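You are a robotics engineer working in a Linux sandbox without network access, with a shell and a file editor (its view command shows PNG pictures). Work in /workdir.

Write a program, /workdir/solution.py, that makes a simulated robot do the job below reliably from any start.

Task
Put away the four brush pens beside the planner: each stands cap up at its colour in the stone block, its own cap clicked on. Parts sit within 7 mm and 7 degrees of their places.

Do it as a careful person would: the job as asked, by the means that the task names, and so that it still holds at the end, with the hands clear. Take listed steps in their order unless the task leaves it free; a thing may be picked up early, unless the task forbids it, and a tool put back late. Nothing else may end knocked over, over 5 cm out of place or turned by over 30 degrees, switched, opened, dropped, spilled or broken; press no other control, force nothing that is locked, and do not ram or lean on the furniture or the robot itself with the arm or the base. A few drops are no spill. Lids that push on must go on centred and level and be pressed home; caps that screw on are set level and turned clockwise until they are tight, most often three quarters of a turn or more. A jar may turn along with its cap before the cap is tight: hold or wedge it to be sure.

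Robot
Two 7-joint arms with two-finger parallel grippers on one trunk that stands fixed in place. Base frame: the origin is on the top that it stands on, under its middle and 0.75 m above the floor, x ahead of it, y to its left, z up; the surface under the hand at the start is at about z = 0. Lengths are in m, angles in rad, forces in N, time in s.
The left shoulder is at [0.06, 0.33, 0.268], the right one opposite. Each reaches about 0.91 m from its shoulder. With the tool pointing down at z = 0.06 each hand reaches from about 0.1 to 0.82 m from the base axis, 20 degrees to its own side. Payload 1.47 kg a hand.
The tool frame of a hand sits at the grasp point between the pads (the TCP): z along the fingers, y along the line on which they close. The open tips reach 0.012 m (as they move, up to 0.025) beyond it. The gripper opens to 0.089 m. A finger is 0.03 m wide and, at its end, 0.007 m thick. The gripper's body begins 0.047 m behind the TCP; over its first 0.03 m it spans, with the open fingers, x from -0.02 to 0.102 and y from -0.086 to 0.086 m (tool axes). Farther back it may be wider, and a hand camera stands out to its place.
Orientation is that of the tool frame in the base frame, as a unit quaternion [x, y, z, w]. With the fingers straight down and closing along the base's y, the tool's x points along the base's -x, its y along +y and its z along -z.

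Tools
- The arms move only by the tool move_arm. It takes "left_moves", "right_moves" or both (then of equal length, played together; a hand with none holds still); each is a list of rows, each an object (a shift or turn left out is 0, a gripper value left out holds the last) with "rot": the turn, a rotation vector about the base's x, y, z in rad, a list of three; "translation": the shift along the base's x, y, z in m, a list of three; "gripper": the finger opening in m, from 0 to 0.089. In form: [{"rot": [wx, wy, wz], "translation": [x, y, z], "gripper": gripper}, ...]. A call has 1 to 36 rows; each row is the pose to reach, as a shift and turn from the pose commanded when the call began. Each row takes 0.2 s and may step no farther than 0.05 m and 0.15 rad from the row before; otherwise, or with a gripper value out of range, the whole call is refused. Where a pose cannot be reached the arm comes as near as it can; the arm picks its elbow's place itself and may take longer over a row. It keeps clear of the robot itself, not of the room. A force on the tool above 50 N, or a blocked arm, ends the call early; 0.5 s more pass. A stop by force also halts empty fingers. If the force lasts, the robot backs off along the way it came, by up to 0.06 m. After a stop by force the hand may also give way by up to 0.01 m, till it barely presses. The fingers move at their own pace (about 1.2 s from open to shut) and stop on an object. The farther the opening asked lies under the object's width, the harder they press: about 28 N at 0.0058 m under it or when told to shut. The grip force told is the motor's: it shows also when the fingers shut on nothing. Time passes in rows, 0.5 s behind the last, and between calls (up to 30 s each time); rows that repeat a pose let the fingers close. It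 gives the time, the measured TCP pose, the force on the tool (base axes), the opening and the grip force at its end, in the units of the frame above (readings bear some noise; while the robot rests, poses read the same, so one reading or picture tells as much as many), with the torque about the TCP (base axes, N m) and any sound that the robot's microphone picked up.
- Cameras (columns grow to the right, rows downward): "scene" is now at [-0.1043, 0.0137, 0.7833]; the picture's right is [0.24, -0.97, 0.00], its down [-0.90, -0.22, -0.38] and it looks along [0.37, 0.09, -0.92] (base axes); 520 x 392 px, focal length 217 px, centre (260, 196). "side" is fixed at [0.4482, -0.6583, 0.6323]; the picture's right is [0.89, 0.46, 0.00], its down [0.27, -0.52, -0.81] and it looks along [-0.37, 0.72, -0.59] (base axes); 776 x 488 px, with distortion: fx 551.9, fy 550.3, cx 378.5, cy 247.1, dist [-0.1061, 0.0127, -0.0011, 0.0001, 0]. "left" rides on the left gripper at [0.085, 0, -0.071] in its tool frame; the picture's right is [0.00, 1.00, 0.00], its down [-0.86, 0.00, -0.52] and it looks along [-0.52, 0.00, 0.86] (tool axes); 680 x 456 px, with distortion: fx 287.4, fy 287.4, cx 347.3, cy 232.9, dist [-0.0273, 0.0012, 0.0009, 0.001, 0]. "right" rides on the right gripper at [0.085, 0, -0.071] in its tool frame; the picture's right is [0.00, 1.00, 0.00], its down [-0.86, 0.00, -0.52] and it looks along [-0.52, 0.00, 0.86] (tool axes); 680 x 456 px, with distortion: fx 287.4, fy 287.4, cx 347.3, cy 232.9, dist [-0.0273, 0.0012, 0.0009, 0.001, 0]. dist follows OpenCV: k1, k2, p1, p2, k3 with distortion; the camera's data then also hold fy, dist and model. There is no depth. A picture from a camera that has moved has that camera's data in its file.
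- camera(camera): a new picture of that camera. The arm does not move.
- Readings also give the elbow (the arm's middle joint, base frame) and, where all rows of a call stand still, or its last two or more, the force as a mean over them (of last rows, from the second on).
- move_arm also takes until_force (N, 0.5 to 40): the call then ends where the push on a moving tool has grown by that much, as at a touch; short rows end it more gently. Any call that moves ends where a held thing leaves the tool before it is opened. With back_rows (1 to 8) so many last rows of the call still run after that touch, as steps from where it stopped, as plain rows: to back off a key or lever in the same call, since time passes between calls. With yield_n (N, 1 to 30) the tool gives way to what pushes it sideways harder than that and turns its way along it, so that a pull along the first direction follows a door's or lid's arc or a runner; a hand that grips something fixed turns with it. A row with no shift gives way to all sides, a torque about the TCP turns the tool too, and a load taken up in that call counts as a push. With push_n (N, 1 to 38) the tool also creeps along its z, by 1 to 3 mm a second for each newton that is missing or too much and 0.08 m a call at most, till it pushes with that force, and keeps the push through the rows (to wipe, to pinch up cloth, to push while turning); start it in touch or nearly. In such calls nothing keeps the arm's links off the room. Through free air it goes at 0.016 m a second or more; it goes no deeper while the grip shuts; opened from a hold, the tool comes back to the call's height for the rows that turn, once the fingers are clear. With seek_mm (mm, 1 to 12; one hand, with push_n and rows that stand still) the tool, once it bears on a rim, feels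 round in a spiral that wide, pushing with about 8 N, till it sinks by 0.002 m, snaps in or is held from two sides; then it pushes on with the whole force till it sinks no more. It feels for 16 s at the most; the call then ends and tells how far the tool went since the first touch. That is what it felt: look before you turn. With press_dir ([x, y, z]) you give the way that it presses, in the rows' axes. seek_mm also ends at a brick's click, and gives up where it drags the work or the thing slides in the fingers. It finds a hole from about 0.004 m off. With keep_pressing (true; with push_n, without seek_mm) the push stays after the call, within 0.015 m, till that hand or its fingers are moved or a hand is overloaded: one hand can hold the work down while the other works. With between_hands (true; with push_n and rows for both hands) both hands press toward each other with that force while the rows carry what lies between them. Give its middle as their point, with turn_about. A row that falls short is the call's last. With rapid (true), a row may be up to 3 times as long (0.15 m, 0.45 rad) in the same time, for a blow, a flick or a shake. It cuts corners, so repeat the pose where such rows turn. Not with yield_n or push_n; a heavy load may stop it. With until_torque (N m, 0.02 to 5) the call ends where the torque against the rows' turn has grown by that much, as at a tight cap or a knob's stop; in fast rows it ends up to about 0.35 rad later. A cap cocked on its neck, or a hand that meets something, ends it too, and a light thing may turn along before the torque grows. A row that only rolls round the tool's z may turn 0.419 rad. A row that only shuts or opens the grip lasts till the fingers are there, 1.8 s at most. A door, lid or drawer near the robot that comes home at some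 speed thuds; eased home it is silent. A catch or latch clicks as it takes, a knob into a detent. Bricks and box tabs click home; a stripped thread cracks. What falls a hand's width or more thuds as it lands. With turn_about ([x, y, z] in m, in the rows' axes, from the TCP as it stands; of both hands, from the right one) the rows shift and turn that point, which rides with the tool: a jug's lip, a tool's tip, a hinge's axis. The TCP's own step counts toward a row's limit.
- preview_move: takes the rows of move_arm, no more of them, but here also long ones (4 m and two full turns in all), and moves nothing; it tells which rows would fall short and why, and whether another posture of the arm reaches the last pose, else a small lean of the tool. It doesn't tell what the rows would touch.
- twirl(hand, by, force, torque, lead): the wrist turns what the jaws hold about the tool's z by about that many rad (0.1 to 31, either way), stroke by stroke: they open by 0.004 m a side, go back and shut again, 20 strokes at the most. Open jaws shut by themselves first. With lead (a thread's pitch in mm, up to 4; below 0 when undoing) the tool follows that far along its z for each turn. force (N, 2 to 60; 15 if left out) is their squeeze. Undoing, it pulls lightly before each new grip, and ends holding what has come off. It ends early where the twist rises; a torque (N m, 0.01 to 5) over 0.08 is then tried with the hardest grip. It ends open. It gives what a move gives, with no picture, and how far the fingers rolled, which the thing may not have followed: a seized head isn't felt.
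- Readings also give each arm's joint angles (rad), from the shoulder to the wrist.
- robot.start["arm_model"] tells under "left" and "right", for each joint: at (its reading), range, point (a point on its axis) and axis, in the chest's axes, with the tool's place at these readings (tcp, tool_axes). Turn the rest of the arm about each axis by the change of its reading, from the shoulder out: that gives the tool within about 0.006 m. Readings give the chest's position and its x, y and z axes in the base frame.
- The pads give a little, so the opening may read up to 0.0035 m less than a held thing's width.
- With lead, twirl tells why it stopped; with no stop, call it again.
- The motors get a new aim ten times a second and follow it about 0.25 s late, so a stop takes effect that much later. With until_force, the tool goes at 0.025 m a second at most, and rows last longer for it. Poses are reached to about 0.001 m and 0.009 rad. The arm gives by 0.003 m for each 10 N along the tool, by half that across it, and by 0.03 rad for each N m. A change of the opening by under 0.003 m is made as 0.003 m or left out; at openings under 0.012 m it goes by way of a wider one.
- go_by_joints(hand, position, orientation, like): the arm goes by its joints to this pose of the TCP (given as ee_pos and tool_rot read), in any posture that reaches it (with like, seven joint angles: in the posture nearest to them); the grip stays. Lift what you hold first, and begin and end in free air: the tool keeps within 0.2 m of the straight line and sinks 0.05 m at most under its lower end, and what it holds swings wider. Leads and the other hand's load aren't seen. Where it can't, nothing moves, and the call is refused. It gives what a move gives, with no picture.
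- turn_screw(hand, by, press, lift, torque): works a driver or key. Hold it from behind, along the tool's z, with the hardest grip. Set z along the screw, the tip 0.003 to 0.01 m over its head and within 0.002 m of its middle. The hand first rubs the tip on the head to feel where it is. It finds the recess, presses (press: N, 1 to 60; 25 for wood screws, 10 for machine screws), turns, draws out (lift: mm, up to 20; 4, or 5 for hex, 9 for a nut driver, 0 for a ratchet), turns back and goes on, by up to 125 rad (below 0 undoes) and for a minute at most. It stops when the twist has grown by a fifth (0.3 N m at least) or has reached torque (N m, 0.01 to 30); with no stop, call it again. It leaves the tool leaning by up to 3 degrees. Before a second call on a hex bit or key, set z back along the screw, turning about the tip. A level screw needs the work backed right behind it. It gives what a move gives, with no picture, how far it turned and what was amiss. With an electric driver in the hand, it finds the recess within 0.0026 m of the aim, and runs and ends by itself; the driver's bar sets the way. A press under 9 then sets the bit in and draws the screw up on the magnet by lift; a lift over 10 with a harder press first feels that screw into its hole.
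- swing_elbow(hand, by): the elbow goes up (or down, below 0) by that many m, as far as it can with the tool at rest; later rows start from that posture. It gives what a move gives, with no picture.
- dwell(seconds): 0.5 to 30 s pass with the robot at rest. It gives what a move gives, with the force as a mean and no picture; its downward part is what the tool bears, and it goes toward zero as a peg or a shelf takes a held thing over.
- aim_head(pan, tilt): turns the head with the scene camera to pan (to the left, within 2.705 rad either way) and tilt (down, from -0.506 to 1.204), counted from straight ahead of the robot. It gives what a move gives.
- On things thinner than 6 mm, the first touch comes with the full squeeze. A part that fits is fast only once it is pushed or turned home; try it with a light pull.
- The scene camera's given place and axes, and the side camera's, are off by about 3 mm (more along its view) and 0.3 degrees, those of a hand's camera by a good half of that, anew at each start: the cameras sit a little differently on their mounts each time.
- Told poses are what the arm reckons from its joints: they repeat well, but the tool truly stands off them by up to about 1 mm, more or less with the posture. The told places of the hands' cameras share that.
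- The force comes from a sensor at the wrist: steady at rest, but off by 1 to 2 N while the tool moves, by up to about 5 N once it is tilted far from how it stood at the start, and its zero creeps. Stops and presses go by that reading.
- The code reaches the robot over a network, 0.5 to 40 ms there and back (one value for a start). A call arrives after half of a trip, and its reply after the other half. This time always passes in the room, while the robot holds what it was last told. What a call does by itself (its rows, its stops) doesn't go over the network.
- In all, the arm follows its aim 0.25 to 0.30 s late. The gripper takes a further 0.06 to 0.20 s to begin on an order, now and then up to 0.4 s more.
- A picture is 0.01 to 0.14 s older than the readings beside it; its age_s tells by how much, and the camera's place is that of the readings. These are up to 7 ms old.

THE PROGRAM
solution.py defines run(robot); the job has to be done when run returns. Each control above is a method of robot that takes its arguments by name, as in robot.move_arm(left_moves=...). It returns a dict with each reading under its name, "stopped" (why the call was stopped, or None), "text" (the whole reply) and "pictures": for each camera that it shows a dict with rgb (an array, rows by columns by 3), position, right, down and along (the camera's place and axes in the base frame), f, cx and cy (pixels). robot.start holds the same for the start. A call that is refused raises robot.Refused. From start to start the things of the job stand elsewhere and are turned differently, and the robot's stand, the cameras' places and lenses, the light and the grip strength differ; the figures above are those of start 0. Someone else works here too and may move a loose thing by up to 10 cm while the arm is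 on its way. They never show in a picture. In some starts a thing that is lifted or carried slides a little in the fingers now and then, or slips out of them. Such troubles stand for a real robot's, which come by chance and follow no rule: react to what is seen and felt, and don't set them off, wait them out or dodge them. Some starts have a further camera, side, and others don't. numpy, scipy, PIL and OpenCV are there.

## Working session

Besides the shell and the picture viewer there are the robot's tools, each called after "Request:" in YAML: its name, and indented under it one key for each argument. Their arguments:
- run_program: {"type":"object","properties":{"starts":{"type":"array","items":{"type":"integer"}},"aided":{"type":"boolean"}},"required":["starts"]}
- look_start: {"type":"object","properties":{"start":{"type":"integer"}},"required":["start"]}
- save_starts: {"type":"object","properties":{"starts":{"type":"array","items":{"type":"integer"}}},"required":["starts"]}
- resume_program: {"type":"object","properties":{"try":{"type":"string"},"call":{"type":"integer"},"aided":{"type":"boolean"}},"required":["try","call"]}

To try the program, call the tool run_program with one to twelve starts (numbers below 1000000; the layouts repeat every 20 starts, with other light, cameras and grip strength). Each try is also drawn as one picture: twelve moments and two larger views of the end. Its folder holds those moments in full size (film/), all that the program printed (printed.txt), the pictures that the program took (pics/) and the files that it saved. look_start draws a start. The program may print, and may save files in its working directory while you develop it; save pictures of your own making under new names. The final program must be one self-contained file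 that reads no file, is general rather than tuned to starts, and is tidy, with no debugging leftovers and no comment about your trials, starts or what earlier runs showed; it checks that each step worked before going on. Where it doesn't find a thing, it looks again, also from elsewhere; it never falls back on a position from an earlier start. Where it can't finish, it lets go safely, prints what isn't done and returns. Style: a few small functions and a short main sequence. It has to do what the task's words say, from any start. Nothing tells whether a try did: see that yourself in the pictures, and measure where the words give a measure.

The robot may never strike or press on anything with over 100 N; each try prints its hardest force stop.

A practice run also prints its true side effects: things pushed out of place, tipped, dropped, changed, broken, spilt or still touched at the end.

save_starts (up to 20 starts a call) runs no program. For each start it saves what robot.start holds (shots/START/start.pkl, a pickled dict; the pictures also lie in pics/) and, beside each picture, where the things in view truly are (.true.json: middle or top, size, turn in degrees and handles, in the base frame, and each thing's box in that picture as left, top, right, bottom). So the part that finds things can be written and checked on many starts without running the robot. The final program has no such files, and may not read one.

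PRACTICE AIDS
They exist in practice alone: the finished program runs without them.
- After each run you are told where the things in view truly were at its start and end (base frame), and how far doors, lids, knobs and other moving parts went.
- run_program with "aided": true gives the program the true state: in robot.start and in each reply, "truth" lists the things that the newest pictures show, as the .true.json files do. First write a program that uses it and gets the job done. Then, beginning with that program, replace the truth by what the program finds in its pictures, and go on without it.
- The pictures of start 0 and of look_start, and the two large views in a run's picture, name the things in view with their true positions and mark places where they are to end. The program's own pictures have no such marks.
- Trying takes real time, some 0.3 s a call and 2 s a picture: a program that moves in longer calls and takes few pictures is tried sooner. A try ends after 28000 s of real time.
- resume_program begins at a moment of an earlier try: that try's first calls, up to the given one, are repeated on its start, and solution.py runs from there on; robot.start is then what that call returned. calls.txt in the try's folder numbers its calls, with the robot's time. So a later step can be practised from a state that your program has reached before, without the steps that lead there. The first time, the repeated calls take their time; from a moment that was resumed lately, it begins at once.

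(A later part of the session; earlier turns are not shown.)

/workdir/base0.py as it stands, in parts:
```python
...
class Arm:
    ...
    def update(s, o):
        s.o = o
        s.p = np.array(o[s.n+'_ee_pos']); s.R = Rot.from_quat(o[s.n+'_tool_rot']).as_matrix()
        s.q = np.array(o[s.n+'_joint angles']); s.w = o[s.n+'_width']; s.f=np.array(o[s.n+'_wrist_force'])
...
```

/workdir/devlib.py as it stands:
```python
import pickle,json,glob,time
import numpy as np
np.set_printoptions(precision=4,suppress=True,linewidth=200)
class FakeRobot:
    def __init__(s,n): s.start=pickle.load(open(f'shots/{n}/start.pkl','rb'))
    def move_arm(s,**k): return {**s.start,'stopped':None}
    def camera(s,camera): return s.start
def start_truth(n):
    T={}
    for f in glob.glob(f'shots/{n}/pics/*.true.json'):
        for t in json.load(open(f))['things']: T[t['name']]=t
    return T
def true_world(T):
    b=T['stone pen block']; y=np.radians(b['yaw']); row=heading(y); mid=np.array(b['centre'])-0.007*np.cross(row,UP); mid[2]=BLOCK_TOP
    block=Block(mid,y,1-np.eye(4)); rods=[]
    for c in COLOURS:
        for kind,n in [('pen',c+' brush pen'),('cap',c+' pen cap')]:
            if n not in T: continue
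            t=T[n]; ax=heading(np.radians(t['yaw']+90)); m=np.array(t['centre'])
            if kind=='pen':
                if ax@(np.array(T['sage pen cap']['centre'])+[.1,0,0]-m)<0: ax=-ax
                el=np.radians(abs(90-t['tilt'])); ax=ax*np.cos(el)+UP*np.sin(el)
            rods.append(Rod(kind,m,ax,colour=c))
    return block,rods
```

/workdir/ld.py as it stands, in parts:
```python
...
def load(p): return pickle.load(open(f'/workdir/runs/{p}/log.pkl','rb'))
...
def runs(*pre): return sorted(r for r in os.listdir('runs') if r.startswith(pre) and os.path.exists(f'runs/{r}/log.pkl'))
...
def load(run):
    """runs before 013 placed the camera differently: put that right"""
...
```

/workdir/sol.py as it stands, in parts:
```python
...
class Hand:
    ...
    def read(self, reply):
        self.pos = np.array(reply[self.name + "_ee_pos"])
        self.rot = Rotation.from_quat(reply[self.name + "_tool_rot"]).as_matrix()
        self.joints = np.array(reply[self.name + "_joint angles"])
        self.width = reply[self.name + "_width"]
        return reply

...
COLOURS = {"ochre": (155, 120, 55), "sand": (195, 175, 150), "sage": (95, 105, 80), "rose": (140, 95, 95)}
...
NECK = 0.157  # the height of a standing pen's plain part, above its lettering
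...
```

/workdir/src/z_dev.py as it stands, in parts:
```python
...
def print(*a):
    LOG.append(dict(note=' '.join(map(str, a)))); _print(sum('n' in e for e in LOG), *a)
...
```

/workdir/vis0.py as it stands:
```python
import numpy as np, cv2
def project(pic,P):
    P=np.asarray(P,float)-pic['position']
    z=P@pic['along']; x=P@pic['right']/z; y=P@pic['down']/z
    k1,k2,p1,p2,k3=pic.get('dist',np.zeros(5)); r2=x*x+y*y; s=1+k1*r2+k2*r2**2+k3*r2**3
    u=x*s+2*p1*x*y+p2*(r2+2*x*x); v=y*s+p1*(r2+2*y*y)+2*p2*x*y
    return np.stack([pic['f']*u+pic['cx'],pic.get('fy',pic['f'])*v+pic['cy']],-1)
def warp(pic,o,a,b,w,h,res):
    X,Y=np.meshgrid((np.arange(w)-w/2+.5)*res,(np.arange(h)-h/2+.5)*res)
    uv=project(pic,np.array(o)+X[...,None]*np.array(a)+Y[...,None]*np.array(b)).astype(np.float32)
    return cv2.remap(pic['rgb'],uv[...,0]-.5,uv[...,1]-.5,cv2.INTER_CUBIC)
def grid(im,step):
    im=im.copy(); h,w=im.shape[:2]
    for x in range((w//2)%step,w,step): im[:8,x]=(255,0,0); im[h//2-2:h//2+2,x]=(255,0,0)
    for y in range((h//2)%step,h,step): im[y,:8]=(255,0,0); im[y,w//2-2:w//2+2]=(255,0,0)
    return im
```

Request:
run_program:
  starts: [31,32,33,34,35,37,38,39]
  aided: true

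```text
start 31: the program ran to its end; ended at 410 s after 262 calls; force stops 0; side effects: none; picture: runs/014_start31/film.png
truly, at the start (base frame, m): stone pen block middle [0.189, -0.101, 0.028], turned -95.0 degrees; ochre brush pen middle [0.287, 0.274, 0.005], turned -93.0 degrees; sand brush pen middle [0.324, 0.31, 0.005], turned -114.0 degrees; sage brush pen middle [0.442, -0.06, 0.017], turned 12.0 degrees; rose brush pen middle [0.356, -0.179, 0.005], turned 151.0 degrees; ochre pen cap middle [0.206, 0.145, 0.006], turned -90.0 degrees; sand pen cap middle [0.251, -0.285, 0.006], turned -90.0 degrees; sage pen cap middle [0.348, 0.095, 0.017], turned 149.0 degrees; rose pen cap middle [0.213, 0.215, 0.006], turned -93.0 degrees; blush highlighter cap middle [0.669, -0.213, 0.122], turned 0.0 degrees; sepia fineliner cap middle [0.669, -0.187, 0.122], turned 0.0 degrees; black fineliner cap middle [0.669, -0.161, 0.122], turned 0.0 degrees; binder clip lever middle [0.49, -0.036, 0.015], turned to 31.4 degrees (shut 0.0, open 68.0); wire binder clip middle [0.494, -0.047, 0.002], turned -72.0 degrees; HB pencil middle [0.516, -0.385, 0.004], turned -90.0 degrees; blush highlighter middle [0.67, -0.213, 0.066], turned 0.0 degrees
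truly, at the end (base frame, m): stone pen block middle [0.189, -0.101, 0.028], turned -95.0 degrees; ochre brush pen middle [0.201, -0.033, 0.102], turned 150.0 degrees; sand brush pen middle [0.197, -0.079, 0.102], turned 117.0 degrees; sage brush pen middle [0.193, -0.125, 0.102], turned 110.0 degrees; rose brush pen middle [0.19, -0.171, 0.102], turned -88.0 degrees; ochre pen cap middle [0.201, -0.033, 0.177], turned -17.0 degrees; sand pen cap middle [0.197, -0.079, 0.177], turned -83.0 degrees; sage pen cap middle [0.193, -0.125, 0.177], turned -89.0 degrees; rose pen cap middle [0.19, -0.171, 0.177], turned -68.0 degrees; shopping card middle [0.34, 0.78, 0.0], its own corners [[0.308, 0.835, 0.0], [0.299, 0.731, 0.0], [0.372, 0.724, 0.0], [0.382, 0.829, 0.0]], 100% lying open; print key middle [0.316, -0.582, 0.039], slid to -0.0 (shut 0.0, open 0.002); swatch card middle [0.26, 0.6, 0.0], its own corners [[0.216, 0.647, 0.0], [0.231, 0.543, 0.0], [0.304, 0.553, 0.0], [0.289, 0.657, 0.0]], 100% lying open; label printer's power key middle [0.316, -0.534, 0.039], slid to -0.0 (shut 0.0, open 0.002); ink pad lid middle [0.399, 0.6, 0.014], turned to -0.0 degrees (shut 0.0, open 175.0); label printer middle [0.36, -0.56, 0.018], turned -90.0 degrees; cassette flap middle [0.39, -0.56, 0.035], turned to -0.0 degrees (shut 0.0, open 110.0)
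truly, parts that move: binder clip lever turns from 0 (shut) to 68 (open) degrees: 31.4 at the start, 31.4 to 31.4 on the way, 31.4 at the end; label printer's power key slides from 0 (shut) to 2 (open) mm: -0 at the start, -0 to -0 on the way, -0 at the end; cassette flap turns from 0 (shut) to 110 (open) degrees: -0 at the start, -0 to -0 on the way, -0 at the end; planner cover turns from 0 (shut) to 180 (open) degrees: 177.9 at the start, 177.9 to 177.9 on the way, 177.9 at the end; binder clip lever turns from 0 (shut) to 67 (open) degrees: 32.5 at the start, 32.2 to 33.7 on the way, 33.1 at the end; ink pad lid turns from 0 (shut) to 175 (open) degrees: -0 at the start, -0 to -0 on the way, -0 at the end; punch plunger slides from 0 (shut) to 7 (open) mm: -0 at the start, -0 to -0 on the way, -0 at the end; binder clip lever turns from 0 (shut) to 67 (open) degrees: 32.2 at the start, 32.2 to 32.2 on the way, 32.2 at the end

start 32: the program ran to its end; ended at 413 s after 266 calls; force stops 0; side effects: none; picture: runs/014_start32/film.png
truly, at the start (base frame, m): stone pen block middle [0.211, -0.019, 0.028], turned -99.0 degrees; ochre brush pen middle [0.272, 0.323, 0.005], turned -90.0 degrees; sand brush pen middle [0.324, 0.36, 0.005], turned -114.0 degrees; sage brush pen middle [0.431, -0.018, 0.017], turned 14.0 degrees; rose brush pen middle [0.367, -0.117, 0.005], turned 154.0 degrees; ochre pen cap middle [0.198, 0.189, 0.006], turned -87.0 degrees; sand pen cap middle [0.251, -0.235, 0.006], turned -90.0 degrees; sage pen cap middle [0.332, 0.134, 0.017], turned 151.0 degrees; rose pen cap middle [0.206, 0.27, 0.006], turned -90.0 degrees; binder clip lever middle [0.363, 0.267, 0.015], turned to 32.2 degrees (shut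 0.0, open 67.0); left calendar page middle [0.389, 0.202, 0.012], its own corners [[0.271, 0.231, 0.014], [0.315, 0.101, 0.009], [0.509, 0.171, 0.009], [0.46, 0.3, 0.014]], 100% lying open; planner cover middle [0.388, 0.204, 0.007], turned to 177.9 degrees (shut 0.0, open 180.0); binder clip lever middle [0.479, 0.008, 0.015], turned to 31.4 degrees (shut 0.0, open 68.0); wire binder clip middle [0.36, 0.277, 0.002], turned 107.0 degrees; black fineliner cap middle [0.669, -0.111, 0.122], turned 0.0 degrees; sepia fineliner cap middle [0.669, -0.137, 0.122], turned 0.0 degrees
truly, at the end (base frame, m): stone pen block middle [0.211, -0.019, 0.028], turned -99.0 degrees; ochre brush pen middle [0.229, 0.049, 0.102], turned 110.0 degrees; sand brush pen middle [0.222, 0.003, 0.102], turned 128.0 degrees; sage brush pen middle [0.214, -0.042, 0.102], turned 149.0 degrees; rose brush pen middle [0.208, -0.088, 0.102], turned -101.0 degrees; ochre pen cap middle [0.229, 0.049, 0.177], turned -70.0 degrees; sand pen cap middle [0.222, 0.003, 0.177], turned -60.0 degrees; sage pen cap middle [0.214, -0.042, 0.177], turned -60.0 degrees; rose pen cap middle [0.208, -0.088, 0.177], turned -140.0 degrees; swatch card middle [0.26, 0.65, 0.0], its own corners [[0.216, 0.697, 0.0], [0.231, 0.593, 0.0], [0.304, 0.603, 0.0], [0.289, 0.707, 0.0]], 100% lying open; shopping card middle [0.34, 0.83, 0.0], its own corners [[0.308, 0.885, 0.0], [0.299, 0.781, 0.0], [0.372, 0.774, 0.0], [0.382, 0.879, 0.0]], 100% lying open; ink pad lid middle [0.399, 0.65, 0.014], turned to -0.0 degrees (shut 0.0, open 175.0); sepia ink pad middle [0.4, 0.65, 0.006], turned -90.0 degrees; print key middle [0.316, -0.532, 0.039], slid to -0.0 (shut 0.0, open 0.002); 'to do' stamp middle [0.488, 0.702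, 0.017], turned -78.0 degrees; label printer middle [0.36, -0.51, 0.018], turned -90.0 degrees
truly, parts that move: binder clip lever turns from 0 (shut) to 67 (open) degrees: 32.2 at the start, 32.2 to 32.2 on the way, 32.2 at the end; planner cover turns from 0 (shut) to 180 (open) degrees: 177.9 at the start, 177.9 to 177.9 on the way, 177.9 at the end; binder clip lever turns from 0 (shut) to 68 (open) degrees: 31.4 at the start, 31.4 to 31.4 on the way, 31.4 at the end; print key slides from 0 (shut) to 2 (open) mm: -0 at the start, -0 to -0 on the way, -0 at the end; label printer's power key slides from 0 (shut) to 2 (open) mm: -0 at the start, -0 to -0 on the way, -0 at the end; cassette flap turns from 0 (shut) to 110 (open) degrees: -0 at the start, -0 to -0 on the way, -0 at the end; binder clip lever turns from 0 (shut) to 67 (open) degrees: 32.2 at the start, 32.2 to 33.8 on the way, 32.3 at the end; binder clip lever turns from 0 (shut) to 68 (open) degrees: 31.4 at the start, 31.4 to 31.4 on the way, 31.4 at the end

start 33: the program ran to its end; ended at 582 s after 411 calls; force stops 0; side effects: none; picture: runs/014_start33/film.png
truly, at the start (base frame, m): stone pen block middle [0.162, -0.072, 0.028], turned -74.0 degrees; ochre brush pen middle [0.237, 0.274, 0.005], turned -93.0 degrees; sand brush pen middle [0.274, 0.31, 0.005], turned -114.0 degrees; sage brush pen middle [0.378, -0.072, 0.017], turned 16.0 degrees; rose brush pen middle [0.317, -0.167, 0.005], turned 154.0 degrees; ochre pen cap middle [0.156, 0.145, 0.006], turned -90.0 degrees; sand pen cap middle [0.201, -0.285, 0.006], turned -90.0 degrees; sage pen cap middle [0.272, 0.075, 0.017], turned 154.0 degrees; rose pen cap middle [0.156, 0.22, 0.006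], turned -90.0 degrees; blush highlighter cap middle [0.619, -0.213, 0.122], turned 0.0 degrees; sepia fineliner cap middle [0.619, -0.187, 0.122], turned 0.0 degrees; black fineliner cap middle [0.619, -0.161, 0.122], turned 0.0 degrees; left calendar page middle [0.326, 0.145, 0.012], its own corners [[0.207, 0.169, 0.014], [0.257, 0.041, 0.009], [0.447, 0.12, 0.009], [0.393, 0.246, 0.014]], 100% lying open; planner cover middle [0.325, 0.147, 0.007], turned to 177.9 degrees (shut 0.0, open 180.0); binder clip lever middle [0.297, 0.209, 0.015], turned to 32.3 degrees (shut 0.0, open 67.0); olive highlighter cap middle [0.379, 0.305, 0.006], turned 67.0 degrees
truly, at the end (base frame, m): stone pen block middle [0.162, -0.072, 0.028], turned -74.0 degrees; ochre brush pen middle [0.15, -0.003, 0.102], turned 151.0 degrees; sand brush pen middle [0.162, -0.048, 0.102], turned 160.0 degrees; sage brush pen middle [0.174, -0.092, 0.102], turned 109.0 degrees; rose brush pen middle [0.187, -0.136, 0.102], turned -100.0 degrees; ochre pen cap middle [0.149, -0.004, 0.177], turned -30.0 degrees; sand pen cap middle [0.162, -0.048, 0.177], turned -30.0 degrees; sage pen cap middle [0.174, -0.092, 0.177], turned -78.0 degrees; rose pen cap middle [0.187, -0.136, 0.177], turned -120.0 degrees; shopping card middle [0.29, 0.78, 0.0], its own corners [[0.258, 0.835, 0.0], [0.249, 0.731, 0.0], [0.322, 0.724, 0.0], [0.332, 0.829, 0.0]], 100% lying open; print key middle [0.266, -0.582, 0.039], slid to -0.0 (shut 0.0, open 0.002); punch plunger middle [0.442, 0.8, 0.043], slid to -0.0 (shut 0.0, open 0.007); ink pad lid middle [0.349, 0.6, 0.014], turned to -0.0 degrees (shut 0.0, open 175.0); cassette flap middle [0.34, -0.56, 0.035], turned to -0.0 degrees (shut 0.0, open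 110.0); sepia ink pad middle [0.35, 0.6, 0.006], turned -90.0 degrees; swatch card middle [0.21, 0.6, 0.0], its own corners [[0.166, 0.647, 0.0], [0.181, 0.543, 0.0], [0.254, 0.553, 0.0], [0.239, 0.657, 0.0]], 100% lying open
truly, parts that move: planner cover turns from 0 (shut) to 180 (open) degrees: 177.9 at the start, 177.9 to 177.9 on the way, 177.9 at the end; binder clip lever turns from 0 (shut) to 67 (open) degrees: 32.3 at the start, 32 to 33.8 on the way, 32.4 at the end; print key slides from 0 (shut) to 2 (open) mm: -0 at the start, -0 to -0 on the way, -0 at the end; cassette flap turns from 0 (shut) to 110 (open) degrees: -0 at the start, -0 to -0 on the way, -0 at the end; label printer's power key slides from 0 (shut) to 2 (open) mm: -0 at the start, -0 to -0 on the way, -0 at the end; binder clip lever turns from 0 (shut) to 68 (open) degrees: 31.4 at the start, 31.4 to 31.4 on the way, 31.4 at the end; punch plunger slides from 0 (shut) to 7 (open) mm: -0 at the start, -0 to -0 on the way, -0 at the end; ink pad lid turns from 0 (shut) to 175 (open) degrees: -0 at the start, -0 to -0 on the way, -0 at the end
170 Trying again: the left hand fell short: None.

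start 34: the program ran to its end; ended at 433 s after 273 calls; force stops 0; side effects: none; picture: runs/014_start34/film.png
truly, at the start (base frame, m): stone pen block middle [0.232, -0.107, 0.028], turned -84.0 degrees; ochre brush pen middle [0.29, 0.326, 0.005], turned -89.0 degrees; sand brush pen middle [0.324, 0.36, 0.005], turned -114.0 degrees; sage brush pen middle [0.426, -0.035, 0.017], turned 13.0 degrees; rose brush pen middle [0.367, -0.117, 0.005], turned 154.0 degrees; ochre pen cap middle [0.219, 0.191, 0.006], turned -86.0 degrees; sand pen cap middle [0.251, -0.235, 0.006], turned -90.0 degrees; sage pen cap middle [0.329, 0.118, 0.017], turned 150.0 degrees; rose pen cap middle [0.206, 0.27, 0.006], turned -90.0 degrees; left calendar page middle [0.386, 0.185, 0.012], its own corners [[0.268, 0.216, 0.014], [0.312, 0.085, 0.009], [0.506, 0.153, 0.009], [0.459, 0.282, 0.014]], 100% lying open; planner cover middle [0.385, 0.187, 0.007], turned to 177.9 degrees (shut 0.0, open 180.0); binder clip lever middle [0.361, 0.25, 0.015], turned to 32.2 degrees (shut 0.0, open 67.0); right calendar page middle [0.432, 0.053, 0.013], its own corners [[0.312, 0.085, 0.009], [0.359, -0.044, 0.014], [0.549, 0.022, 0.014], [0.506, 0.153, 0.009]], 100% lying open; planner middle [0.435, 0.049, 0.007], turned -71.0 degrees; wire binder clip middle [0.358, 0.261, 0.002], turned 107.0 degrees; binder clip lever middle [0.474, -0.01, 0.015], turned to 31.4 degrees (shut 0.0, open 68.0)
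truly, at the end (base frame, m): stone pen block middle [0.232, -0.107, 0.028], turned -84.0 degrees; ochre brush pen middle [0.232, -0.038, 0.102], turned 130.0 degrees; sand brush pen middle [0.237, -0.084, 0.102], turned 122.0 degrees; sage brush pen middle [0.242, -0.129, 0.102], turned 107.0 degrees; rose brush pen middle [0.246, -0.174, 0.102], turned -60.0 degrees; ochre pen cap middle [0.233, -0.038, 0.177], turned 2.0 degrees; sand pen cap middle [0.237, -0.083, 0.177], turned -37.0 degrees; sage pen cap middle [0.242, -0.129, 0.177], turned -40.0 degrees; rose pen cap middle [0.246, -0.174, 0.177], turned -110.0 degrees; swatch card middle [0.26, 0.65, 0.0], its own corners [[0.216, 0.697, 0.0], [0.231, 0.593, 0.0], [0.304, 0.603, 0.0], [0.289, 0.707, 0.0]], 100% lying open; shopping card middle [0.34, 0.83, 0.0], its own corners [[0.308, 0.885, 0.0], [0.299, 0.781, 0.0], [0.372, 0.774, 0.0], [0.382, 0.879, 0.0]], 100% lying open; ink pad lid middle [0.399, 0.65, 0.014], turned to -0.0 degrees (shut 0.0, open 175.0); sepia ink pad middle [0.4, 0.65, 0.006], turned -90.0 degrees; print key middle [0.316, -0.532, 0.039], slid to -0.0 (shut 0.0, open 0.002); 'to do' stamp middle [0.488, 0.702, 0.017], turned -78.0 degrees; punch plunger middle [0.492, 0.85, 0.043], slid to -0.0 (shut 0.0, open 0.007)
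truly, parts that move: planner cover turns from 0 (shut) to 180 (open) degrees: 177.9 at the start, 177.9 to 177.9 on the way, 177.9 at the end; binder clip lever turns from 0 (shut) to 67 (open) degrees: 32.2 at the start, 32.2 to 32.3 on the way, 32.3 at the end; binder clip lever turns from 0 (shut) to 68 (open) degrees: 31.4 at the start, 31.4 to 31.4 on the way, 31.4 at the end; binder clip lever turns from 0 (shut) to 67 (open) degrees: 32.2 at the start, 32.1 to 33.8 on the way, 32.4 at the end; label printer's power key slides from 0 (shut) to 2 (open) mm: -0 at the start, -0 to -0 on the way, -0 at the end; cassette flap turns from 0 (shut) to 110 (open) degrees: -0 at the start, -0 to -0 on the way, -0 at the end; binder clip lever turns from 0 (shut) to 68 (open) degrees: 31.4 at the start, 31.4 to 31.4 on the way, 31.4 at the end; ink pad lid turns from 0 (shut) to 175 (open) degrees: -0 at the start, -0 to -0 on the way, -0 at the end

start 35: the program ran to its end; ended at 1066 s after 601 calls; force stops 0; side effects: none; picture: runs/014_start35/film.png
truly, at the start (base frame, m): stone pen block middle [0.192, -0.102, 0.028], turned 96.0 degrees; ochre brush pen middle [0.287, 0.274, 0.005], turned -93.0 degrees; sand brush pen middle [0.288, 0.347, 0.005], turned -110.0 degrees; sage brush pen middle [0.479, -0.04, 0.017], turned 32.0 degrees; rose brush pen middle [0.361, -0.183, 0.005], turned 153.0 degrees; ochre pen cap middle [0.206, 0.145, 0.006], turned -90.0 degrees; sand pen cap middle [0.256, -0.252, 0.006], turned -86.0 degrees; sage pen cap middle [0.337, 0.073, 0.017], turned 169.0 degrees; rose pen cap middle [0.203, 0.205, 0.006], turned -90.0 degrees; left calendar page middle [0.37, 0.155, 0.012], its own corners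 [[0.248, 0.146, 0.014], [0.332, 0.036, 0.009], [0.494, 0.163, 0.009], [0.407, 0.271, 0.014]], 100% lying open; planner cover middle [0.368, 0.157, 0.007], turned to 177.9 degrees (shut 0.0, open 180.0); binder clip lever middle [0.325, 0.209, 0.015], turned to 32.0 degrees (shut 0.0, open 67.0); wire binder clip middle [0.318, 0.218, 0.002], turned 126.0 degrees; olive highlighter cap middle [0.429, 0.305, 0.006], turned 67.0 degrees; right calendar page middle [0.456, 0.045, 0.013], its own corners [[0.332, 0.036, 0.009], [0.419, -0.071, 0.014], [0.577, 0.054, 0.014], [0.494, 0.163, 0.009]], 100% lying open; planner middle [0.46, 0.042, 0.007], turned -52.0 degrees
truly, at the end (base frame, m): stone pen block middle [0.192, -0.102, 0.028], turned 96.0 degrees; ochre brush pen middle [0.192, -0.172, 0.102], turned 30.0 degrees; sand brush pen middle [0.188, -0.126, 0.102], turned 110.0 degrees; sage brush pen middle [0.183, -0.08, 0.102], turned 120.0 degrees; rose brush pen middle [0.179, -0.035, 0.102], turned -90.0 degrees; ochre pen cap middle [0.192, -0.172, 0.177], turned -69.0 degrees; sand pen cap middle [0.188, -0.126, 0.177], turned -80.0 degrees; sage pen cap middle [0.273, -0.064, 0.024], turned -45.0 degrees; rose pen cap middle [0.179, -0.035, 0.177], turned -40.0 degrees; shopping card middle [0.34, 0.78, 0.0], its own corners [[0.308, 0.835, 0.0], [0.299, 0.731, 0.0], [0.372, 0.724, 0.0], [0.382, 0.829, 0.0]], 100% lying open; print key middle [0.316, -0.582, 0.039], slid to -0.0 (shut 0.0, open 0.002); swatch card middle [0.26, 0.6, 0.0], its own corners [[0.216, 0.647, 0.0], [0.231, 0.543, 0.0], [0.304, 0.553, 0.0], [0.289, 0.657, 0.0]], 100% lying open; label printer's power key middle [0.316, -0.534, 0.039], slid to -0.0 (shut 0.0, open 0.002);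 ink pad lid middle [0.399, 0.6, 0.014], turned to -0.0 degrees (shut 0.0, open 175.0); label printer middle [0.36, -0.56, 0.018], turned -90.0 degrees; cassette flap middle [0.39, -0.56, 0.035], turned to -0.0 degrees (shut 0.0, open 110.0)
truly, parts that move: planner cover turns from 0 (shut) to 180 (open) degrees: 177.9 at the start, 177.9 to 177.9 on the way, 177.9 at the end; binder clip lever turns from 0 (shut) to 67 (open) degrees: 32 at the start, 32 to 33.8 on the way, 32.2 at the end; print key slides from 0 (shut) to 2 (open) mm: -0 at the start, -0 to -0 on the way, -0 at the end; label printer's power key slides from 0 (shut) to 2 (open) mm: -0 at the start, -0 to -0 on the way, -0 at the end; cassette flap turns from 0 (shut) to 110 (open) degrees: -0 at the start, -0 to -0 on the way, -0 at the end; binder clip lever turns from 0 (shut) to 68 (open) degrees: 31.4 at the start, 31.4 to 31.4 on the way, 31.4 at the end; ink pad lid turns from 0 (shut) to 175 (open) degrees: -0 at the start, -0 to -0 on the way, -0 at the end; binder clip lever turns from 0 (shut) to 67 (open) degrees: 32 at the start, 32 to 32 on the way, 32 at the end
287 Trying again: the cap does not go onto its pen.
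475 Trying again: the cap does not go onto its pen.
502 Trying again: the sage cap is not to be seen.
527 Trying again: the sage cap is not to be seen.
551 Trying again: the sage cap is not to be seen.
575 Trying again: the sage cap is not to be seen.
599 Trying again: the sage cap is not to be seen.
600 Not done: cap of sage.

start 37: the program ran to its end; ended at 543 s after 385 calls; force stops 0; side effects: none; picture: runs/014_start37/film.png
truly, at the start (base frame, m): stone pen block middle [0.206, -0.114, 0.028], turned -109.0 degrees; ochre brush pen middle [0.287, 0.274, 0.005], turned -93.0 degrees; sand brush pen middle [0.324, 0.31, 0.005], turned -114.0 degrees; sage brush pen middle [0.418, -0.054, 0.017], turned 13.0 degrees; rose brush pen middle [0.344, -0.18, 0.005], turned 152.0 degrees; ochre pen cap middle [0.206, 0.145, 0.006], turned -90.0 degrees; sand pen cap middle [0.251, -0.285, 0.006], turned -90.0 degrees; sage pen cap middle [0.32, 0.099, 0.017], turned 151.0 degrees; rose pen cap middle [0.198, 0.213, 0.006], turned -92.0 degrees; left calendar page middle [0.377, 0.166, 0.012], its own corners [[0.259, 0.196, 0.014], [0.303, 0.066, 0.009], [0.497, 0.134, 0.009], [0.449, 0.264, 0.014]], 100% lying open; planner cover middle [0.376, 0.168, 0.007], turned to 177.9 degrees (shut 0.0, open 180.0); right calendar page middle [0.423, 0.034, 0.013], its own corners [[0.303, 0.065, 0.009], [0.351, -0.064, 0.014], [0.541, 0.004, 0.014], [0.497, 0.134, 0.009]], 100% lying open; review page middle [0.423, 0.034, 0.012], its own corners [[0.303, 0.065, 0.009], [0.351, -0.064, 0.014], [0.541, 0.004, 0.014], [0.497, 0.134, 0.009]], 100% lying open; binder clip lever middle [0.351, 0.231, 0.015], turned to 32.3 degrees (shut 0.0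, open 67.0); blush highlighter cap middle [0.669, -0.213, 0.122], turned 0.0 degrees; planner middle [0.426, 0.03, 0.007], turned -70.0 degrees
truly, at the end (base frame, m): stone pen block middle [0.206, -0.114, 0.028], turned -109.0 degrees; ochre brush pen middle [0.235, -0.05, 0.102], turned 130.0 degrees; sand brush pen middle [0.221, -0.094, 0.102], turned 70.0 degrees; sage brush pen middle [0.205, -0.137, 0.102], turned 101.0 degrees; rose brush pen middle [0.192, -0.181, 0.102], turned -90.0 degrees; ochre pen cap middle [0.235, -0.05, 0.177], turned -70.0 degrees; sand pen cap middle [0.221, -0.094, 0.177], turned -100.0 degrees; sage pen cap middle [0.205, -0.137, 0.177], turned -89.0 degrees; rose pen cap middle [0.191, -0.181, 0.177], turned -100.0 degrees; shopping card middle [0.34, 0.78, 0.0], its own corners [[0.308, 0.835, 0.0], [0.299, 0.731, 0.0], [0.372, 0.724, 0.0], [0.382, 0.829, 0.0]], 100% lying open; print key middle [0.316, -0.582, 0.039], slid to -0.0 (shut 0.0, open 0.002); swatch card middle [0.26, 0.6, 0.0], its own corners [[0.216, 0.647, 0.0], [0.231, 0.543, 0.0], [0.304, 0.553, 0.0], [0.289, 0.657, 0.0]], 100% lying open; label printer's power key middle [0.316, -0.534, 0.039], slid to -0.0 (shut 0.0, open 0.002); ink pad lid middle [0.399, 0.6, 0.014], turned to -0.0 degrees (shut 0.0, open 175.0); label printer middle [0.36, -0.56, 0.018], turned -90.0 degrees; cassette flap middle [0.39, -0.56, 0.035], turned to -0.0 degrees (shut 0.0, open 110.0)
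truly, parts that move: planner cover turns from 0 (shut) to 180 (open) degrees: 177.9 at the start, 177.9 to 177.9 on the way, 177.9 at the end; binder clip lever turns from 0 (shut) to 67 (open) degrees: 32.3 at the start, 32.3 to 34 on the way, 32.4 at the end; print key slides from 0 (shut) to 2 (open) mm: -0 at the start, -0 to -0 on the way, -0 at the end; label printer's power key slides from 0 (shut) to 2 (open) mm: -0 at the start, -0 to -0 on the way, -0 at the end; cassette flap turns from 0 (shut) to 110 (open) degrees: -0 at the start, -0 to -0 on the way, -0 at the end; binder clip lever turns from 0 (shut) to 68 (open) degrees: 31.4 at the start, 31.4 to 31.4 on the way, 31.4 at the end; ink pad lid turns from 0 (shut) to 175 (open) degrees: -0 at the start, -0 to -0 on the way, -0 at the end; punch plunger slides from 0 (shut) to 7 (open) mm: -0 at the start, -0 to -0 on the way, -0 at the end
177 Trying again: the cap does not go onto its pen.

start 38: the program ran to its end; ended at 421 s after 272 calls; force stops 0; side effects: none; picture: runs/014_start38/film.png
truly, at the start (base frame, m): stone pen block middle [0.235, -0.116, 0.028], turned -97.0 degrees; ochre brush pen middle [0.287, 0.274, 0.005], turned -93.0 degrees; sand brush pen middle [0.324, 0.31, 0.005], turned -114.0 degrees; sage brush pen middle [0.441, -0.072, 0.017], turned 17.0 degrees; rose brush pen middle [0.367, -0.167, 0.005], turned 154.0 degrees; ochre pen cap middle [0.206, 0.145, 0.006], turned -90.0 degrees; sand pen cap middle [0.251, -0.285, 0.006], turned -90.0 degrees; sage pen cap middle [0.334, 0.074, 0.017], turned 154.0 degrees; rose pen cap middle [0.206, 0.22, 0.006], turned -90.0 degrees; left calendar page middle [0.386, 0.145, 0.012],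 its own corners [[0.267, 0.168, 0.014], [0.319, 0.04, 0.009], [0.508, 0.121, 0.009], [0.452, 0.247, 0.014]], 100% lying open; binder clip lever middle [0.357, 0.208, 0.015], turned to 32.5 degrees (shut 0.0, open 67.0); planner cover middle [0.385, 0.147, 0.007], turned to 177.9 degrees (shut 0.0, open 180.0); wire binder clip middle [0.353, 0.219, 0.002], turned 111.0 degrees; olive highlighter cap middle [0.429, 0.305, 0.006], turned 67.0 degrees; right calendar page middle [0.441, 0.016, 0.013], its own corners [[0.319, 0.04, 0.009], [0.375, -0.086, 0.014], [0.56, -0.007, 0.014], [0.508, 0.121, 0.009]], 100% lying open; planner middle [0.444, 0.013, 0.007], turned -67.0 degrees
truly, at the end (base frame, m): stone pen block middle [0.235, -0.116, 0.028], turned -97.0 degrees; ochre brush pen middle [0.25, -0.048, 0.102], turned 131.0 degrees; sand brush pen middle [0.245, -0.094, 0.102], turned 58.0 degrees; sage brush pen middle [0.239, -0.14, 0.102], turned 110.0 degrees; rose brush pen middle [0.233, -0.186, 0.102], turned -71.0 degrees; ochre pen cap middle [0.25, -0.048, 0.177], turned -50.0 degrees; sand pen cap middle [0.244, -0.094, 0.177], turned -69.0 degrees; sage pen cap middle [0.239, -0.14, 0.177], turned -90.0 degrees; rose pen cap middle [0.233, -0.186, 0.177], turned -100.0 degrees; shopping card middle [0.34, 0.78, 0.0], its own corners [[0.308, 0.835, 0.0], [0.299, 0.731, 0.0], [0.372, 0.724, 0.0], [0.382, 0.829, 0.0]], 100% lying open; print key middle [0.316, -0.582, 0.039], slid to -0.0 (shut 0.0, open 0.002); swatch card middle [0.26, 0.6, 0.0], its own corners [[0.216, 0.647, 0.0], [0.231, 0.543, 0.0], [0.304, 0.553, 0.0], [0.289, 0.657, 0.0]], 100% lying open; label printer's power key middle [0.316, -0.534, 0.039], slid to -0.0 (shut 0.0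, open 0.002); ink pad lid middle [0.399, 0.6, 0.014], turned to -0.0 degrees (shut 0.0, open 175.0); label printer middle [0.36, -0.56, 0.018], turned -90.0 degrees; cassette flap middle [0.39, -0.56, 0.035], turned to -0.0 degrees (shut 0.0, open 110.0)
truly, parts that move: binder clip lever turns from 0 (shut) to 67 (open) degrees: 32.5 at the start, 32 to 33.6 on the way, 32.3 at the end; planner cover turns from 0 (shut) to 180 (open) degrees: 177.9 at the start, 177.9 to 178 on the way, 177.9 at the end; print key slides from 0 (shut) to 2 (open) mm: -0 at the start, -0 to -0 on the way, -0 at the end; label printer's power key slides from 0 (shut) to 2 (open) mm: -0 at the start, -0 to -0 on the way, -0 at the end; cassette flap turns from 0 (shut) to 110 (open) degrees: -0 at the start, -0 to -0 on the way, -0 at the end; binder clip lever turns from 0 (shut) to 68 (open) degrees: 31.4 at the start, 31.4 to 31.4 on the way, 31.4 at the end; ink pad lid turns from 0 (shut) to 175 (open) degrees: -0 at the start, -0 to -0 on the way, -0 at the end; punch plunger slides from 0 (shut) to 7 (open) mm: -0 at the start, -0 to -0 on the way, -0 at the end

start 39: the program ran to its end; ended at 428 s after 280 calls; force stops 0; side effects: none; picture: runs/014_start39/film.png
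truly, at the start (base frame, m): stone pen block middle [0.132, -0.139, 0.028], turned -105.0 degrees; ochre brush pen middle [0.237, 0.274, 0.005], turned -93.0 degrees; sand brush pen middle [0.274, 0.31, 0.005], turned -114.0 degrees; sage brush pen middle [0.389, -0.074, 0.017], turned 16.0 degrees; rose brush pen middle [0.289, -0.187, 0.005], turned 150.0 degrees; ochre pen cap middle [0.156, 0.145, 0.006], turned -90.0 degrees; sand pen cap middle [0.201, -0.285, 0.006], turned -90.0 degrees; sage pen cap middle [0.284, 0.074, 0.017], turned 153.0 degrees; rose pen cap middle [0.152, 0.209, 0.006], turned -94.0 degrees; blush highlighter cap middle [0.619, -0.213, 0.122], turned 0.0 degrees; sepia fineliner cap middle [0.619, -0.187, 0.122], turned 0.0 degrees; black fineliner cap middle [0.619, -0.161, 0.122], turned 0.0 degrees; blush highlighter middle [0.62, -0.213, 0.066], turned 0.0 degrees; sepia fineliner middle [0.62, -0.187, 0.066], turned 0.0 degrees; HB pencil middle [0.466, -0.385, 0.004], turned -90.0 degrees; black fineliner middle [0.62, -0.161, 0.066], turned 0.0 degrees
truly, at the end (base frame, m): stone pen block middle [0.132, -0.139, 0.028], turned -105.0 degrees; ochre brush pen middle [0.158, -0.073, 0.102], turned 162.0 degrees; sand brush pen middle [0.145, -0.118, 0.102], turned 100.0 degrees; sage brush pen middle [0.133, -0.162, 0.102], turned 110.0 degrees; rose brush pen middle [0.122, -0.207, 0.102], turned -102.0 degrees; ochre pen cap middle [0.157, -0.074, 0.177], turned -59.0 degrees; sand pen cap middle [0.145, -0.118, 0.177], turned -110.0 degrees; sage pen cap middle [0.133, -0.162, 0.177], turned -98.0 degrees; rose pen cap middle [0.122, -0.207, 0.177], turned -138.0 degrees; shopping card middle [0.29, 0.78, 0.0],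 its own corners [[0.258, 0.835, 0.0], [0.249, 0.731, 0.0], [0.322, 0.724, 0.0], [0.332, 0.829, 0.0]], 100% lying open; print key middle [0.266, -0.582, 0.039], slid to -0.0 (shut 0.0, open 0.002); ink pad lid middle [0.349, 0.6, 0.014], turned to -0.0 degrees (shut 0.0, open 175.0); punch plunger middle [0.442, 0.8, 0.043], slid to -0.0 (shut 0.0, open 0.007); cassette flap middle [0.34, -0.56, 0.035], turned to -0.0 degrees (shut 0.0, open 110.0); sepia ink pad middle [0.35, 0.6, 0.006], turned -90.0 degrees; swatch card middle [0.21, 0.6, 0.0], its own corners [[0.166, 0.647, 0.0], [0.181, 0.543, 0.0], [0.254, 0.553, 0.0], [0.239, 0.657, 0.0]], 100% lying open
truly, parts that move: print key slides from 0 (shut) to 2 (open) mm: -0 at the start, -0 to -0 on the way, -0 at the end; cassette flap turns from 0 (shut) to 110 (open) degrees: -0 at the start, -0 to -0 on the way, -0 at the end; label printer's power key slides from 0 (shut) to 2 (open) mm: -0 at the start, -0 to -0 on the way, -0 at the end; planner cover turns from 0 (shut) to 180 (open) degrees: 177.9 at the start, 177.9 to 177.9 on the way, 177.9 at the end; binder clip lever turns from 0 (shut) to 68 (open) degrees: 31.4 at the start, 31.4 to 31.4 on the way, 31.4 at the end; binder clip lever turns from 0 (shut) to 67 (open) degrees: 32.2 at the start, 32.2 to 33.8 on the way, 32.3 at the end; ink pad lid turns from 0 (shut) to 175 (open) degrees: -0 at the start, -0 to -0 on the way, -0 at the end; punch plunger slides from 0 (shut) to 7 (open) mm: -0 at the start, -0 to -0 on the way, -0 at the end
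```

```bash
cd /workdir && cat > ev_cap.py <<'E'
exec(open('ld.py').read())
f=lambda v,k=0:' '.join(f'{x:.{k}f}' for x in np.ravel(v))
ONLY=os.environ.get('ALL') is None
for run in runs(*sys.argv[1:]):
    T={}; L=load(run); st=None; rows=[]
    def flush():
        if rows and (len(rows)>2 or not ONLY): print('\n'.join(rows))
        rows.clear()
    for i,e in enumerate(L):
        T.update(e.get('truth') or {})
        if e.get('call')=='move_arm' and 'pick' in e['stack']: flush()
        if e.get('fn')=='stereo_line' and abs(e['result'][0][2]-NECK)<1e-3: st=e['result'][0]; hole=e['args'][2]; TT=dict(T)
        if st is not None and e.get('call')=='move_arm' and e['kw'].get('until_force')==2.5 and 'pick' not in e['stack']:
            h=e['hand']; r=e['reply']; p=np.array(r[h+'_ee_pos']); rot=Rotation.from_quat(r[h+'_tool_rot']).as_matrix()
            blk,_=true_world(TT); yaw=np.radians(TT['stone pen block']['yaw'])
            c=min(COLOURS,key=lambda c:np.linalg.norm((np.array(TT[c+' brush pen']['centre'])-st)[:2]) if c+' brush pen' in TT else 9); H=min(blk.holes.values(),key=lambda x:np.linalg.norm((x-st)[:2]))
            pc=np.array(TT[c+' brush pen']['centre']); neck=H+(pc-H)*[1,1,0]/(0.102-0.034)*(NECK-.034); cap=(np.array(T[c+' pen cap']['centre'])-p)@rot
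            ax=rot[:,[2,1]]; nxt=[]
            for x in L[i+1:]:
                if x.get('call')=='move_arm':
                    if 'click' not in x['stack']: break
                    nxt.append(f"{x['kw']['until_force']}N:{x['reply'][h+'_ee_pos'][2]*1e3:.0f}"+('*' if 'snap' in x['reply']['text'] else ''))
            rows.append(' '.join(map(str,[run[4:],e['n'],h[0],c[:3],'hole',f((hole-H)@ax*1e3),'neckerr',f((st-neck)@ax*1e3),'lean',f((st-hole)@ax*1e3,1),'cap',f(cap*1e3),'tilt',T[c+' pen cap']['tilt'],f"w {r[h+'_width']*1e3:.1f} z {p[2]*1e3:.0f}",'STOP' if r['stopped'] else '',*nxt]))); st=None
    flush()
E
python3 ev_cap.py 014; python3 ev_slide.py 014 2>/dev/null
```

```text
start33 103 l sag hole 1 -0 neckerr 1 -0 lean 0.1 0.2 cap 5 -0 21 tilt 0 w 13.3 z 208 STOP
start33 112 l sag hole 1 0 neckerr 1 0 lean 0.1 0.8 cap 5 -0 20 tilt 0 w 13.3 z 220 STOP
start33 121 l sag hole 0 0 neckerr -0 0 lean -0.7 0.5 cap 5 -0 21 tilt 0 w 13.3 z 208 STOP
start33 130 l sag hole 1 1 neckerr 0 0 lean -0.5 0.0 cap 5 -1 21 tilt 0 w 13.3 z 208 STOP
start33 139 l sag hole 1 -0 neckerr 2 -0 lean 0.4 0.7 cap 5 -0 20 tilt 1 w 13.3 z 208 STOP
start33 148 l sag hole 1 0 neckerr -1 0 lean -1.4 0.6 cap 5 0 21 tilt 0 w 13.3 z 208 STOP
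start33 157 l sag hole 1 1 neckerr -1 1 lean -1.5 0.8 cap 5 0 21 tilt 1 w 13.3 z 208 STOP
start33 166 l sag hole 1 -0 neckerr 1 -0 lean -0.1 0.3 cap 5 -0 20 tilt 0 w 13.3 z 197  10N:182 16N:181 24N:178
start33 218 l sag hole 1 0 neckerr 0 -0 lean 1.0 -0.0 cap 5 1 21 tilt 0 w 13.3 z 208 STOP
start33 227 l sag hole 1 -0 neckerr -0 -0 lean 0.6 0.2 cap 5 0 21 tilt 1 w 13.3 z 220 STOP
start33 236 l sag hole 1 0 neckerr -1 0 lean 0.2 0.1 cap 5 0 21 tilt 0 w 13.3 z 198  10N:184 16N:182*
start35 210 r och hole 0 0 neckerr 3 -2 lean 0.6 0.4 cap 6 0 20 tilt 0 w 13.3 z 209 STOP
start35 219 r och hole 0 0 neckerr 2 -2 lean -0.5 0.3 cap 6 0 20 tilt 1 w 13.3 z 209 STOP
start35 228 r och hole 0 0 neckerr 2 -2 lean -0.1 0.4 cap 7 0 17 tilt 2 w 12.4 z 222 STOP
start35 237 r och hole -0 1 neckerr 3 -2 lean 0.8 0.4 cap 6 0 16 tilt 2 w 12.4 z 210 STOP
start35 246 r och hole -0 1 neckerr 3 -2 lean 0.9 0.4 cap 6 0 16 tilt 2 w 12.4 z 209 STOP
start35 255 r och hole 1 0 neckerr 3 -2 lean 0.4 0.7 cap 6 0 16 tilt 2 w 12.4 z 221 STOP
start35 264 r och hole -1 0 neckerr 3 -2 lean 1.1 0.2 cap 7 0 16 tilt 3 w 12.4 z 210 STOP
start35 273 r och hole -0 0 neckerr 3 -2 lean 0.8 0.4 cap 6 -0 16 tilt 2 w 12.4 z 209 STOP
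start35 282 r och hole -0 0 neckerr 3 -2 lean 0.4 0.6 cap 6 0 16 tilt 2 w 12.4 z 198  10N:184 16N:184 24N:179
start35 331 r och hole -1 1 neckerr 2 -2 lean 5.8 -2.3 cap 4 -0 19 tilt 1 w 13.3 z 208 STOP
start35 340 r och hole -1 0 neckerr 2 -2 lean 3.1 0.0 cap 5 0 20 tilt 1 w 13.3 z 208 STOP
start35 349 r och hole -1 1 neckerr 3 -1 lean 2.2 -0.3 cap 4 -0 19 tilt 1 w 13.3 z 197  10N:182 16N:181*
start35 401 l sag hole 0 1 neckerr 1 1 lean -0.3 -0.6 cap 5 0 20 tilt 1 w 13.3 z 208 STOP
start35 410 l sag hole 0 1 neckerr 1 1 lean -0.0 -0.6 cap 5 0 20 tilt 1 w 13.3 z 220 STOP
start35 419 l sag hole -0 1 neckerr -1 1 lean -2.0 -0.5 cap 5 0 21 tilt 0 w 13.3 z 208 STOP
start35 428 l sag hole -0 0 neckerr 1 0 lean 0.5 -0.9 cap 5 0 21 tilt 0 w 13.3 z 220 STOP
start35 437 l sag hole 1 1 neckerr 1 0 lean -0.4 -0.7 cap 5 0 21 tilt 1 w 13.3 z 208 STOP
start35 446 l sag hole -0 1 neckerr -0 0 lean -0.8 -0.7 cap 5 -0 21 tilt 0 w 13.3 z 208 STOP
start35 455 l sag hole 0 1 neckerr 0 1 lean -0.9 -0.7 cap 5 0 21 tilt 1 w 13.3 z 208 STOP
start35 464 l sag hole -0 0 neckerr -0 0 lean -0.7 -0.6 cap 5 0 21 tilt 0 w 13.3 z 208 STOP
start35 473 l sag hole -0 1 neckerr -1 1 lean -1.1 -0.6 cap 5 0 21 tilt 0 w 13.3 z 220 STOP
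start37 103 l san hole 2 -0 neckerr -0 1 lean -3.8 -0.4 cap 7 0 20 tilt 1 w 13.3 z 210 STOP
start37 112 l san hole 2 0 neckerr 1 2 lean -2.7 -0.5 cap 7 -0 20 tilt 1 w 13.3 z 210 STOP
start37 121 l san hole 2 -1 neckerr 1 1 lean -2.2 -0.1 cap 6 -1 20 tilt 1 w 13.3 z 210 STOP
start37 130 l san hole 2 -1 neckerr 1 1 lean -2.6 -0.4 cap 7 -1 19 tilt 0 w 13.3 z 210 STOP
start37 139 l san hole 2 -1 neckerr 1 1 lean -2.7 -0.3 cap 6 -1 20 tilt 0 w 13.3 z 209 STOP
start37 148 l san hole 2 -1 neckerr 1 1 lean -2.2 -0.5 cap 6 -0 20 tilt 0 w 13.3 z 209 STOP
start37 157 l san hole 2 -0 neckerr 2 1 lean -2.0 -0.5 cap 6 -1 20 tilt 0 w 13.3 z 209 STOP
start37 166 l san hole 2 -1 neckerr 2 1 lean -1.3 -0.4 cap 6 -0 20 tilt 0 w 13.3 z 209 STOP
start37 175 l san hole 2 0 neckerr 1 2 lean -2.0 -0.5 cap 6 0 20 tilt 1 w 13.3 z 221 STOP
start31 93 sand pen cap   5.6  -0.4  20.7 ->   5.4  -0.4  19.0 tilt -1->-1 w 13.2->12.5 pick 
start31 122 rose brush pen   1.2   0.4  20.6 ->  -0.9  -0.2  20.6 tilt 0->nan w 10.0->10.0 approach 
start31 144 rose pen cap   6.1  -0.3  19.6 ->   5.6  -0.4  19.0 tilt 0->0 w 13.2->12.5 pick 
start31 225 ochre brush pen  -2.0   0.3  19.9 ->  -3.9  -0.4  20.1 tilt 0->0 w 10.0->10.0 approach 
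start31 246 ochre pen cap   4.1   0.2  19.7 ->   4.2  -0.1  18.2 tilt -1->-1 w 13.2->12.5 pick 
start31 247 ochre pen cap   4.2  -0.1  18.2 ->   4.7  -0.2  17.9 tilt -1->0 w 12.5->12.0 travel 
start31 249 ochre pen cap   4.7  -0.2  17.9 ->   4.5  -0.1  17.8 tilt 0->-0 w 12.0->11.5 approach 
start32 73 sage brush pen   0.8   0.1  20.8 ->  -1.0   0.2  21.1 tilt 0->-0 w 10.0->10.0 approach 
start32 95 sage pen cap   4.5   0.7  21.2 ->   4.3  -0.4  17.9 tilt 0->0 w 13.3->12.4 travel 
start32 174 rose brush pen  -1.3  -0.3  20.8 ->  -1.5   0.2  22.9 tilt 0->-1 w 10.0->10.0 pick 
start33 169 sage pen cap   4.5   0.5  20.5 ->   2.0  -0.2  20.2 tilt -0->4 w 13.3->13.3 click 24
start33 174 sage pen cap   1.6  -0.0  20.6 ->   2.3   0.6  20.9 tilt 6->-5 w 13.3->13.3 travel 
start33 255 sand brush pen   0.0  -0.8  22.2 ->  -2.6  -0.6  21.3 tilt 0->0 w 9.9->9.9 travel 
start33 364 ochre brush pen  -0.2  -0.2  21.8 ->  -2.6  -0.0  20.3 tilt 0->-0 w 9.9->9.9 travel 
start34 100 sand pen cap   5.8  -0.7  24.5 ->   5.7  -1.1  24.5 tilt 10->10 w 12.4->12.0 pick 
start34 102 sand pen cap   5.8  -0.3  24.4 ->   5.1  -0.8  24.8 tilt 10->-12 w 12.0->12.0 travel 
start34 204 sage pen cap   4.5   0.0  21.3 ->   4.6  -0.2  17.9 tilt 0->-3 w 13.2->12.4 pick 
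start34 207 sage pen cap   4.8  -0.0  18.0 ->   5.2   0.2  18.1 tilt -2->3 w 12.4->12.4 approach 
start34 256 ochre pen cap   4.2   0.8  19.1 ->   4.1   0.8  18.4 tilt -1->-1 w 13.2->12.4 pick 
start35 220 ochre pen cap   6.0   0.0  19.6 ->   6.4   0.6  16.6 tilt 1->2 w 13.3->12.4 cap 
start35 285 ochre pen cap   6.6  -0.2  16.3 ->   3.3  -0.0  14.9 tilt 1->8 w 12.4->11.6 click 24
start35 291 ochre pen cap   3.3   0.4  15.2 ->   5.8  -0.4  13.6 tilt 8->-5 w 11.6->11.2 travel 
start35 478 SLIP sage pen cap   283   -62   288 ['recover', 'move']
start39 152 rose pen cap   5.4   0.5  20.2 ->   5.4   0.3  17.1 tilt -1->-1 w 13.1->11.5 travel 
```

```bash
cd /workdir && sed -n 100,105p runs/014_start33/calls.txt | cut -c1-160; python3 show.py 014_start33 101 104; cat > solution.py <<'E'
import numpy as np, pickle
from scipy.spatial.transform import Rotation
def run(robot):
    H='left'; r=robot.start; p0=np.array(r[H+'_ee_pos']); R=Rotation.from_quat(r[H+'_tool_rot']).as_matrix()
    ahead,aside=R[:,2]*[1,1,0],R[:,1]*[1,1,0]; cmd=p0.copy(); out=[]
    def mv(t,step=0.04,**k):
        nonlocal cmd
        s=t-cmd; n=max(1,int(np.ceil(np.linalg.norm(s)/step)))
        r=robot.move_arm(**{H+'_moves':[{'translation':(s*i/n).tolist()} for i in range(1,n+1)]},**k)
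        p=np.array(r[H+'_ee_pos']); cmd=p.copy() if r['stopped'] else t.copy()
        return r,p
    for b in (0,1,-1):
      for a in (0.5,-0.25,-1,-1.75,-2.5,-3.25):
        t=p0+1e-3*(a*ahead+b*aside); t[2]=0.2135
        r,p=mv(t,0.01); q=(p-p0)*1e3
        t[2]=0.203; r,p=mv(t,0.002,until_force=2.5); e=(p-p0)*1e3
        Q=Rotation.from_quat(r[H+'_tool_rot']).as_matrix(); m=(p+Q@[.029,0,.02]-p0-R@[.029,0,.02])*1e3
        T={x['name']:x for x in (r['truth']['things'] if isinstance(r['truth'],dict) else r['truth'])}
        pen=T.get('sage brush pen',{})
        print(f"cmd {a:5.2f} {b:2d} | top {q@ahead:5.1f} {q@aside:5.1f} | end {e@ahead:5.1f} {e@aside:5.1f} mouth {m@ahead:5.1f} {m@aside:5.1f} z {p[2]*1e3:.1f}",'STOP' if r['stopped'] else 'pass',r[H+'_wrist_force'],pen.get('centre'),pen.get('tilt'))
        t=cmd.copy(); t[2]=0.2135; mv(t,0.01)
E
```

```text
100 149.0 s camera
101 149.8 s move_arm
102 150.5 s move_arm
103 153.9 s move_arm
104 154.7 s move_arm
105 155.4 s move_arm
101 mo l ['cap'] 222.4 -83.2 231.3 w 13.3 F 0.4 0.8 0.1   [sac tool 5.2 0.2 20.8 tilt 0]
102 mo l ['cap'] 192.5 -89.2 231.2 w 13.3 F 0.3 0.7 0.1   [sac tool 5.1 0.2 20.9 tilt 0]
103 mo l ['cap'] 192.6 -89.7 208.3 w 13.3 F 0.2 0.6 0.7 STOP 14 (left hand): the force on the tool changed  [sac tool 5.2 -0.4 20.9 tilt 0]
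104 mo l ['cap'] 191.7 -88.1 230.4 w 13.3 F -0.1 1.1 -0.4   [sac tool 5.3 0.3 21.1 tilt 0]
```

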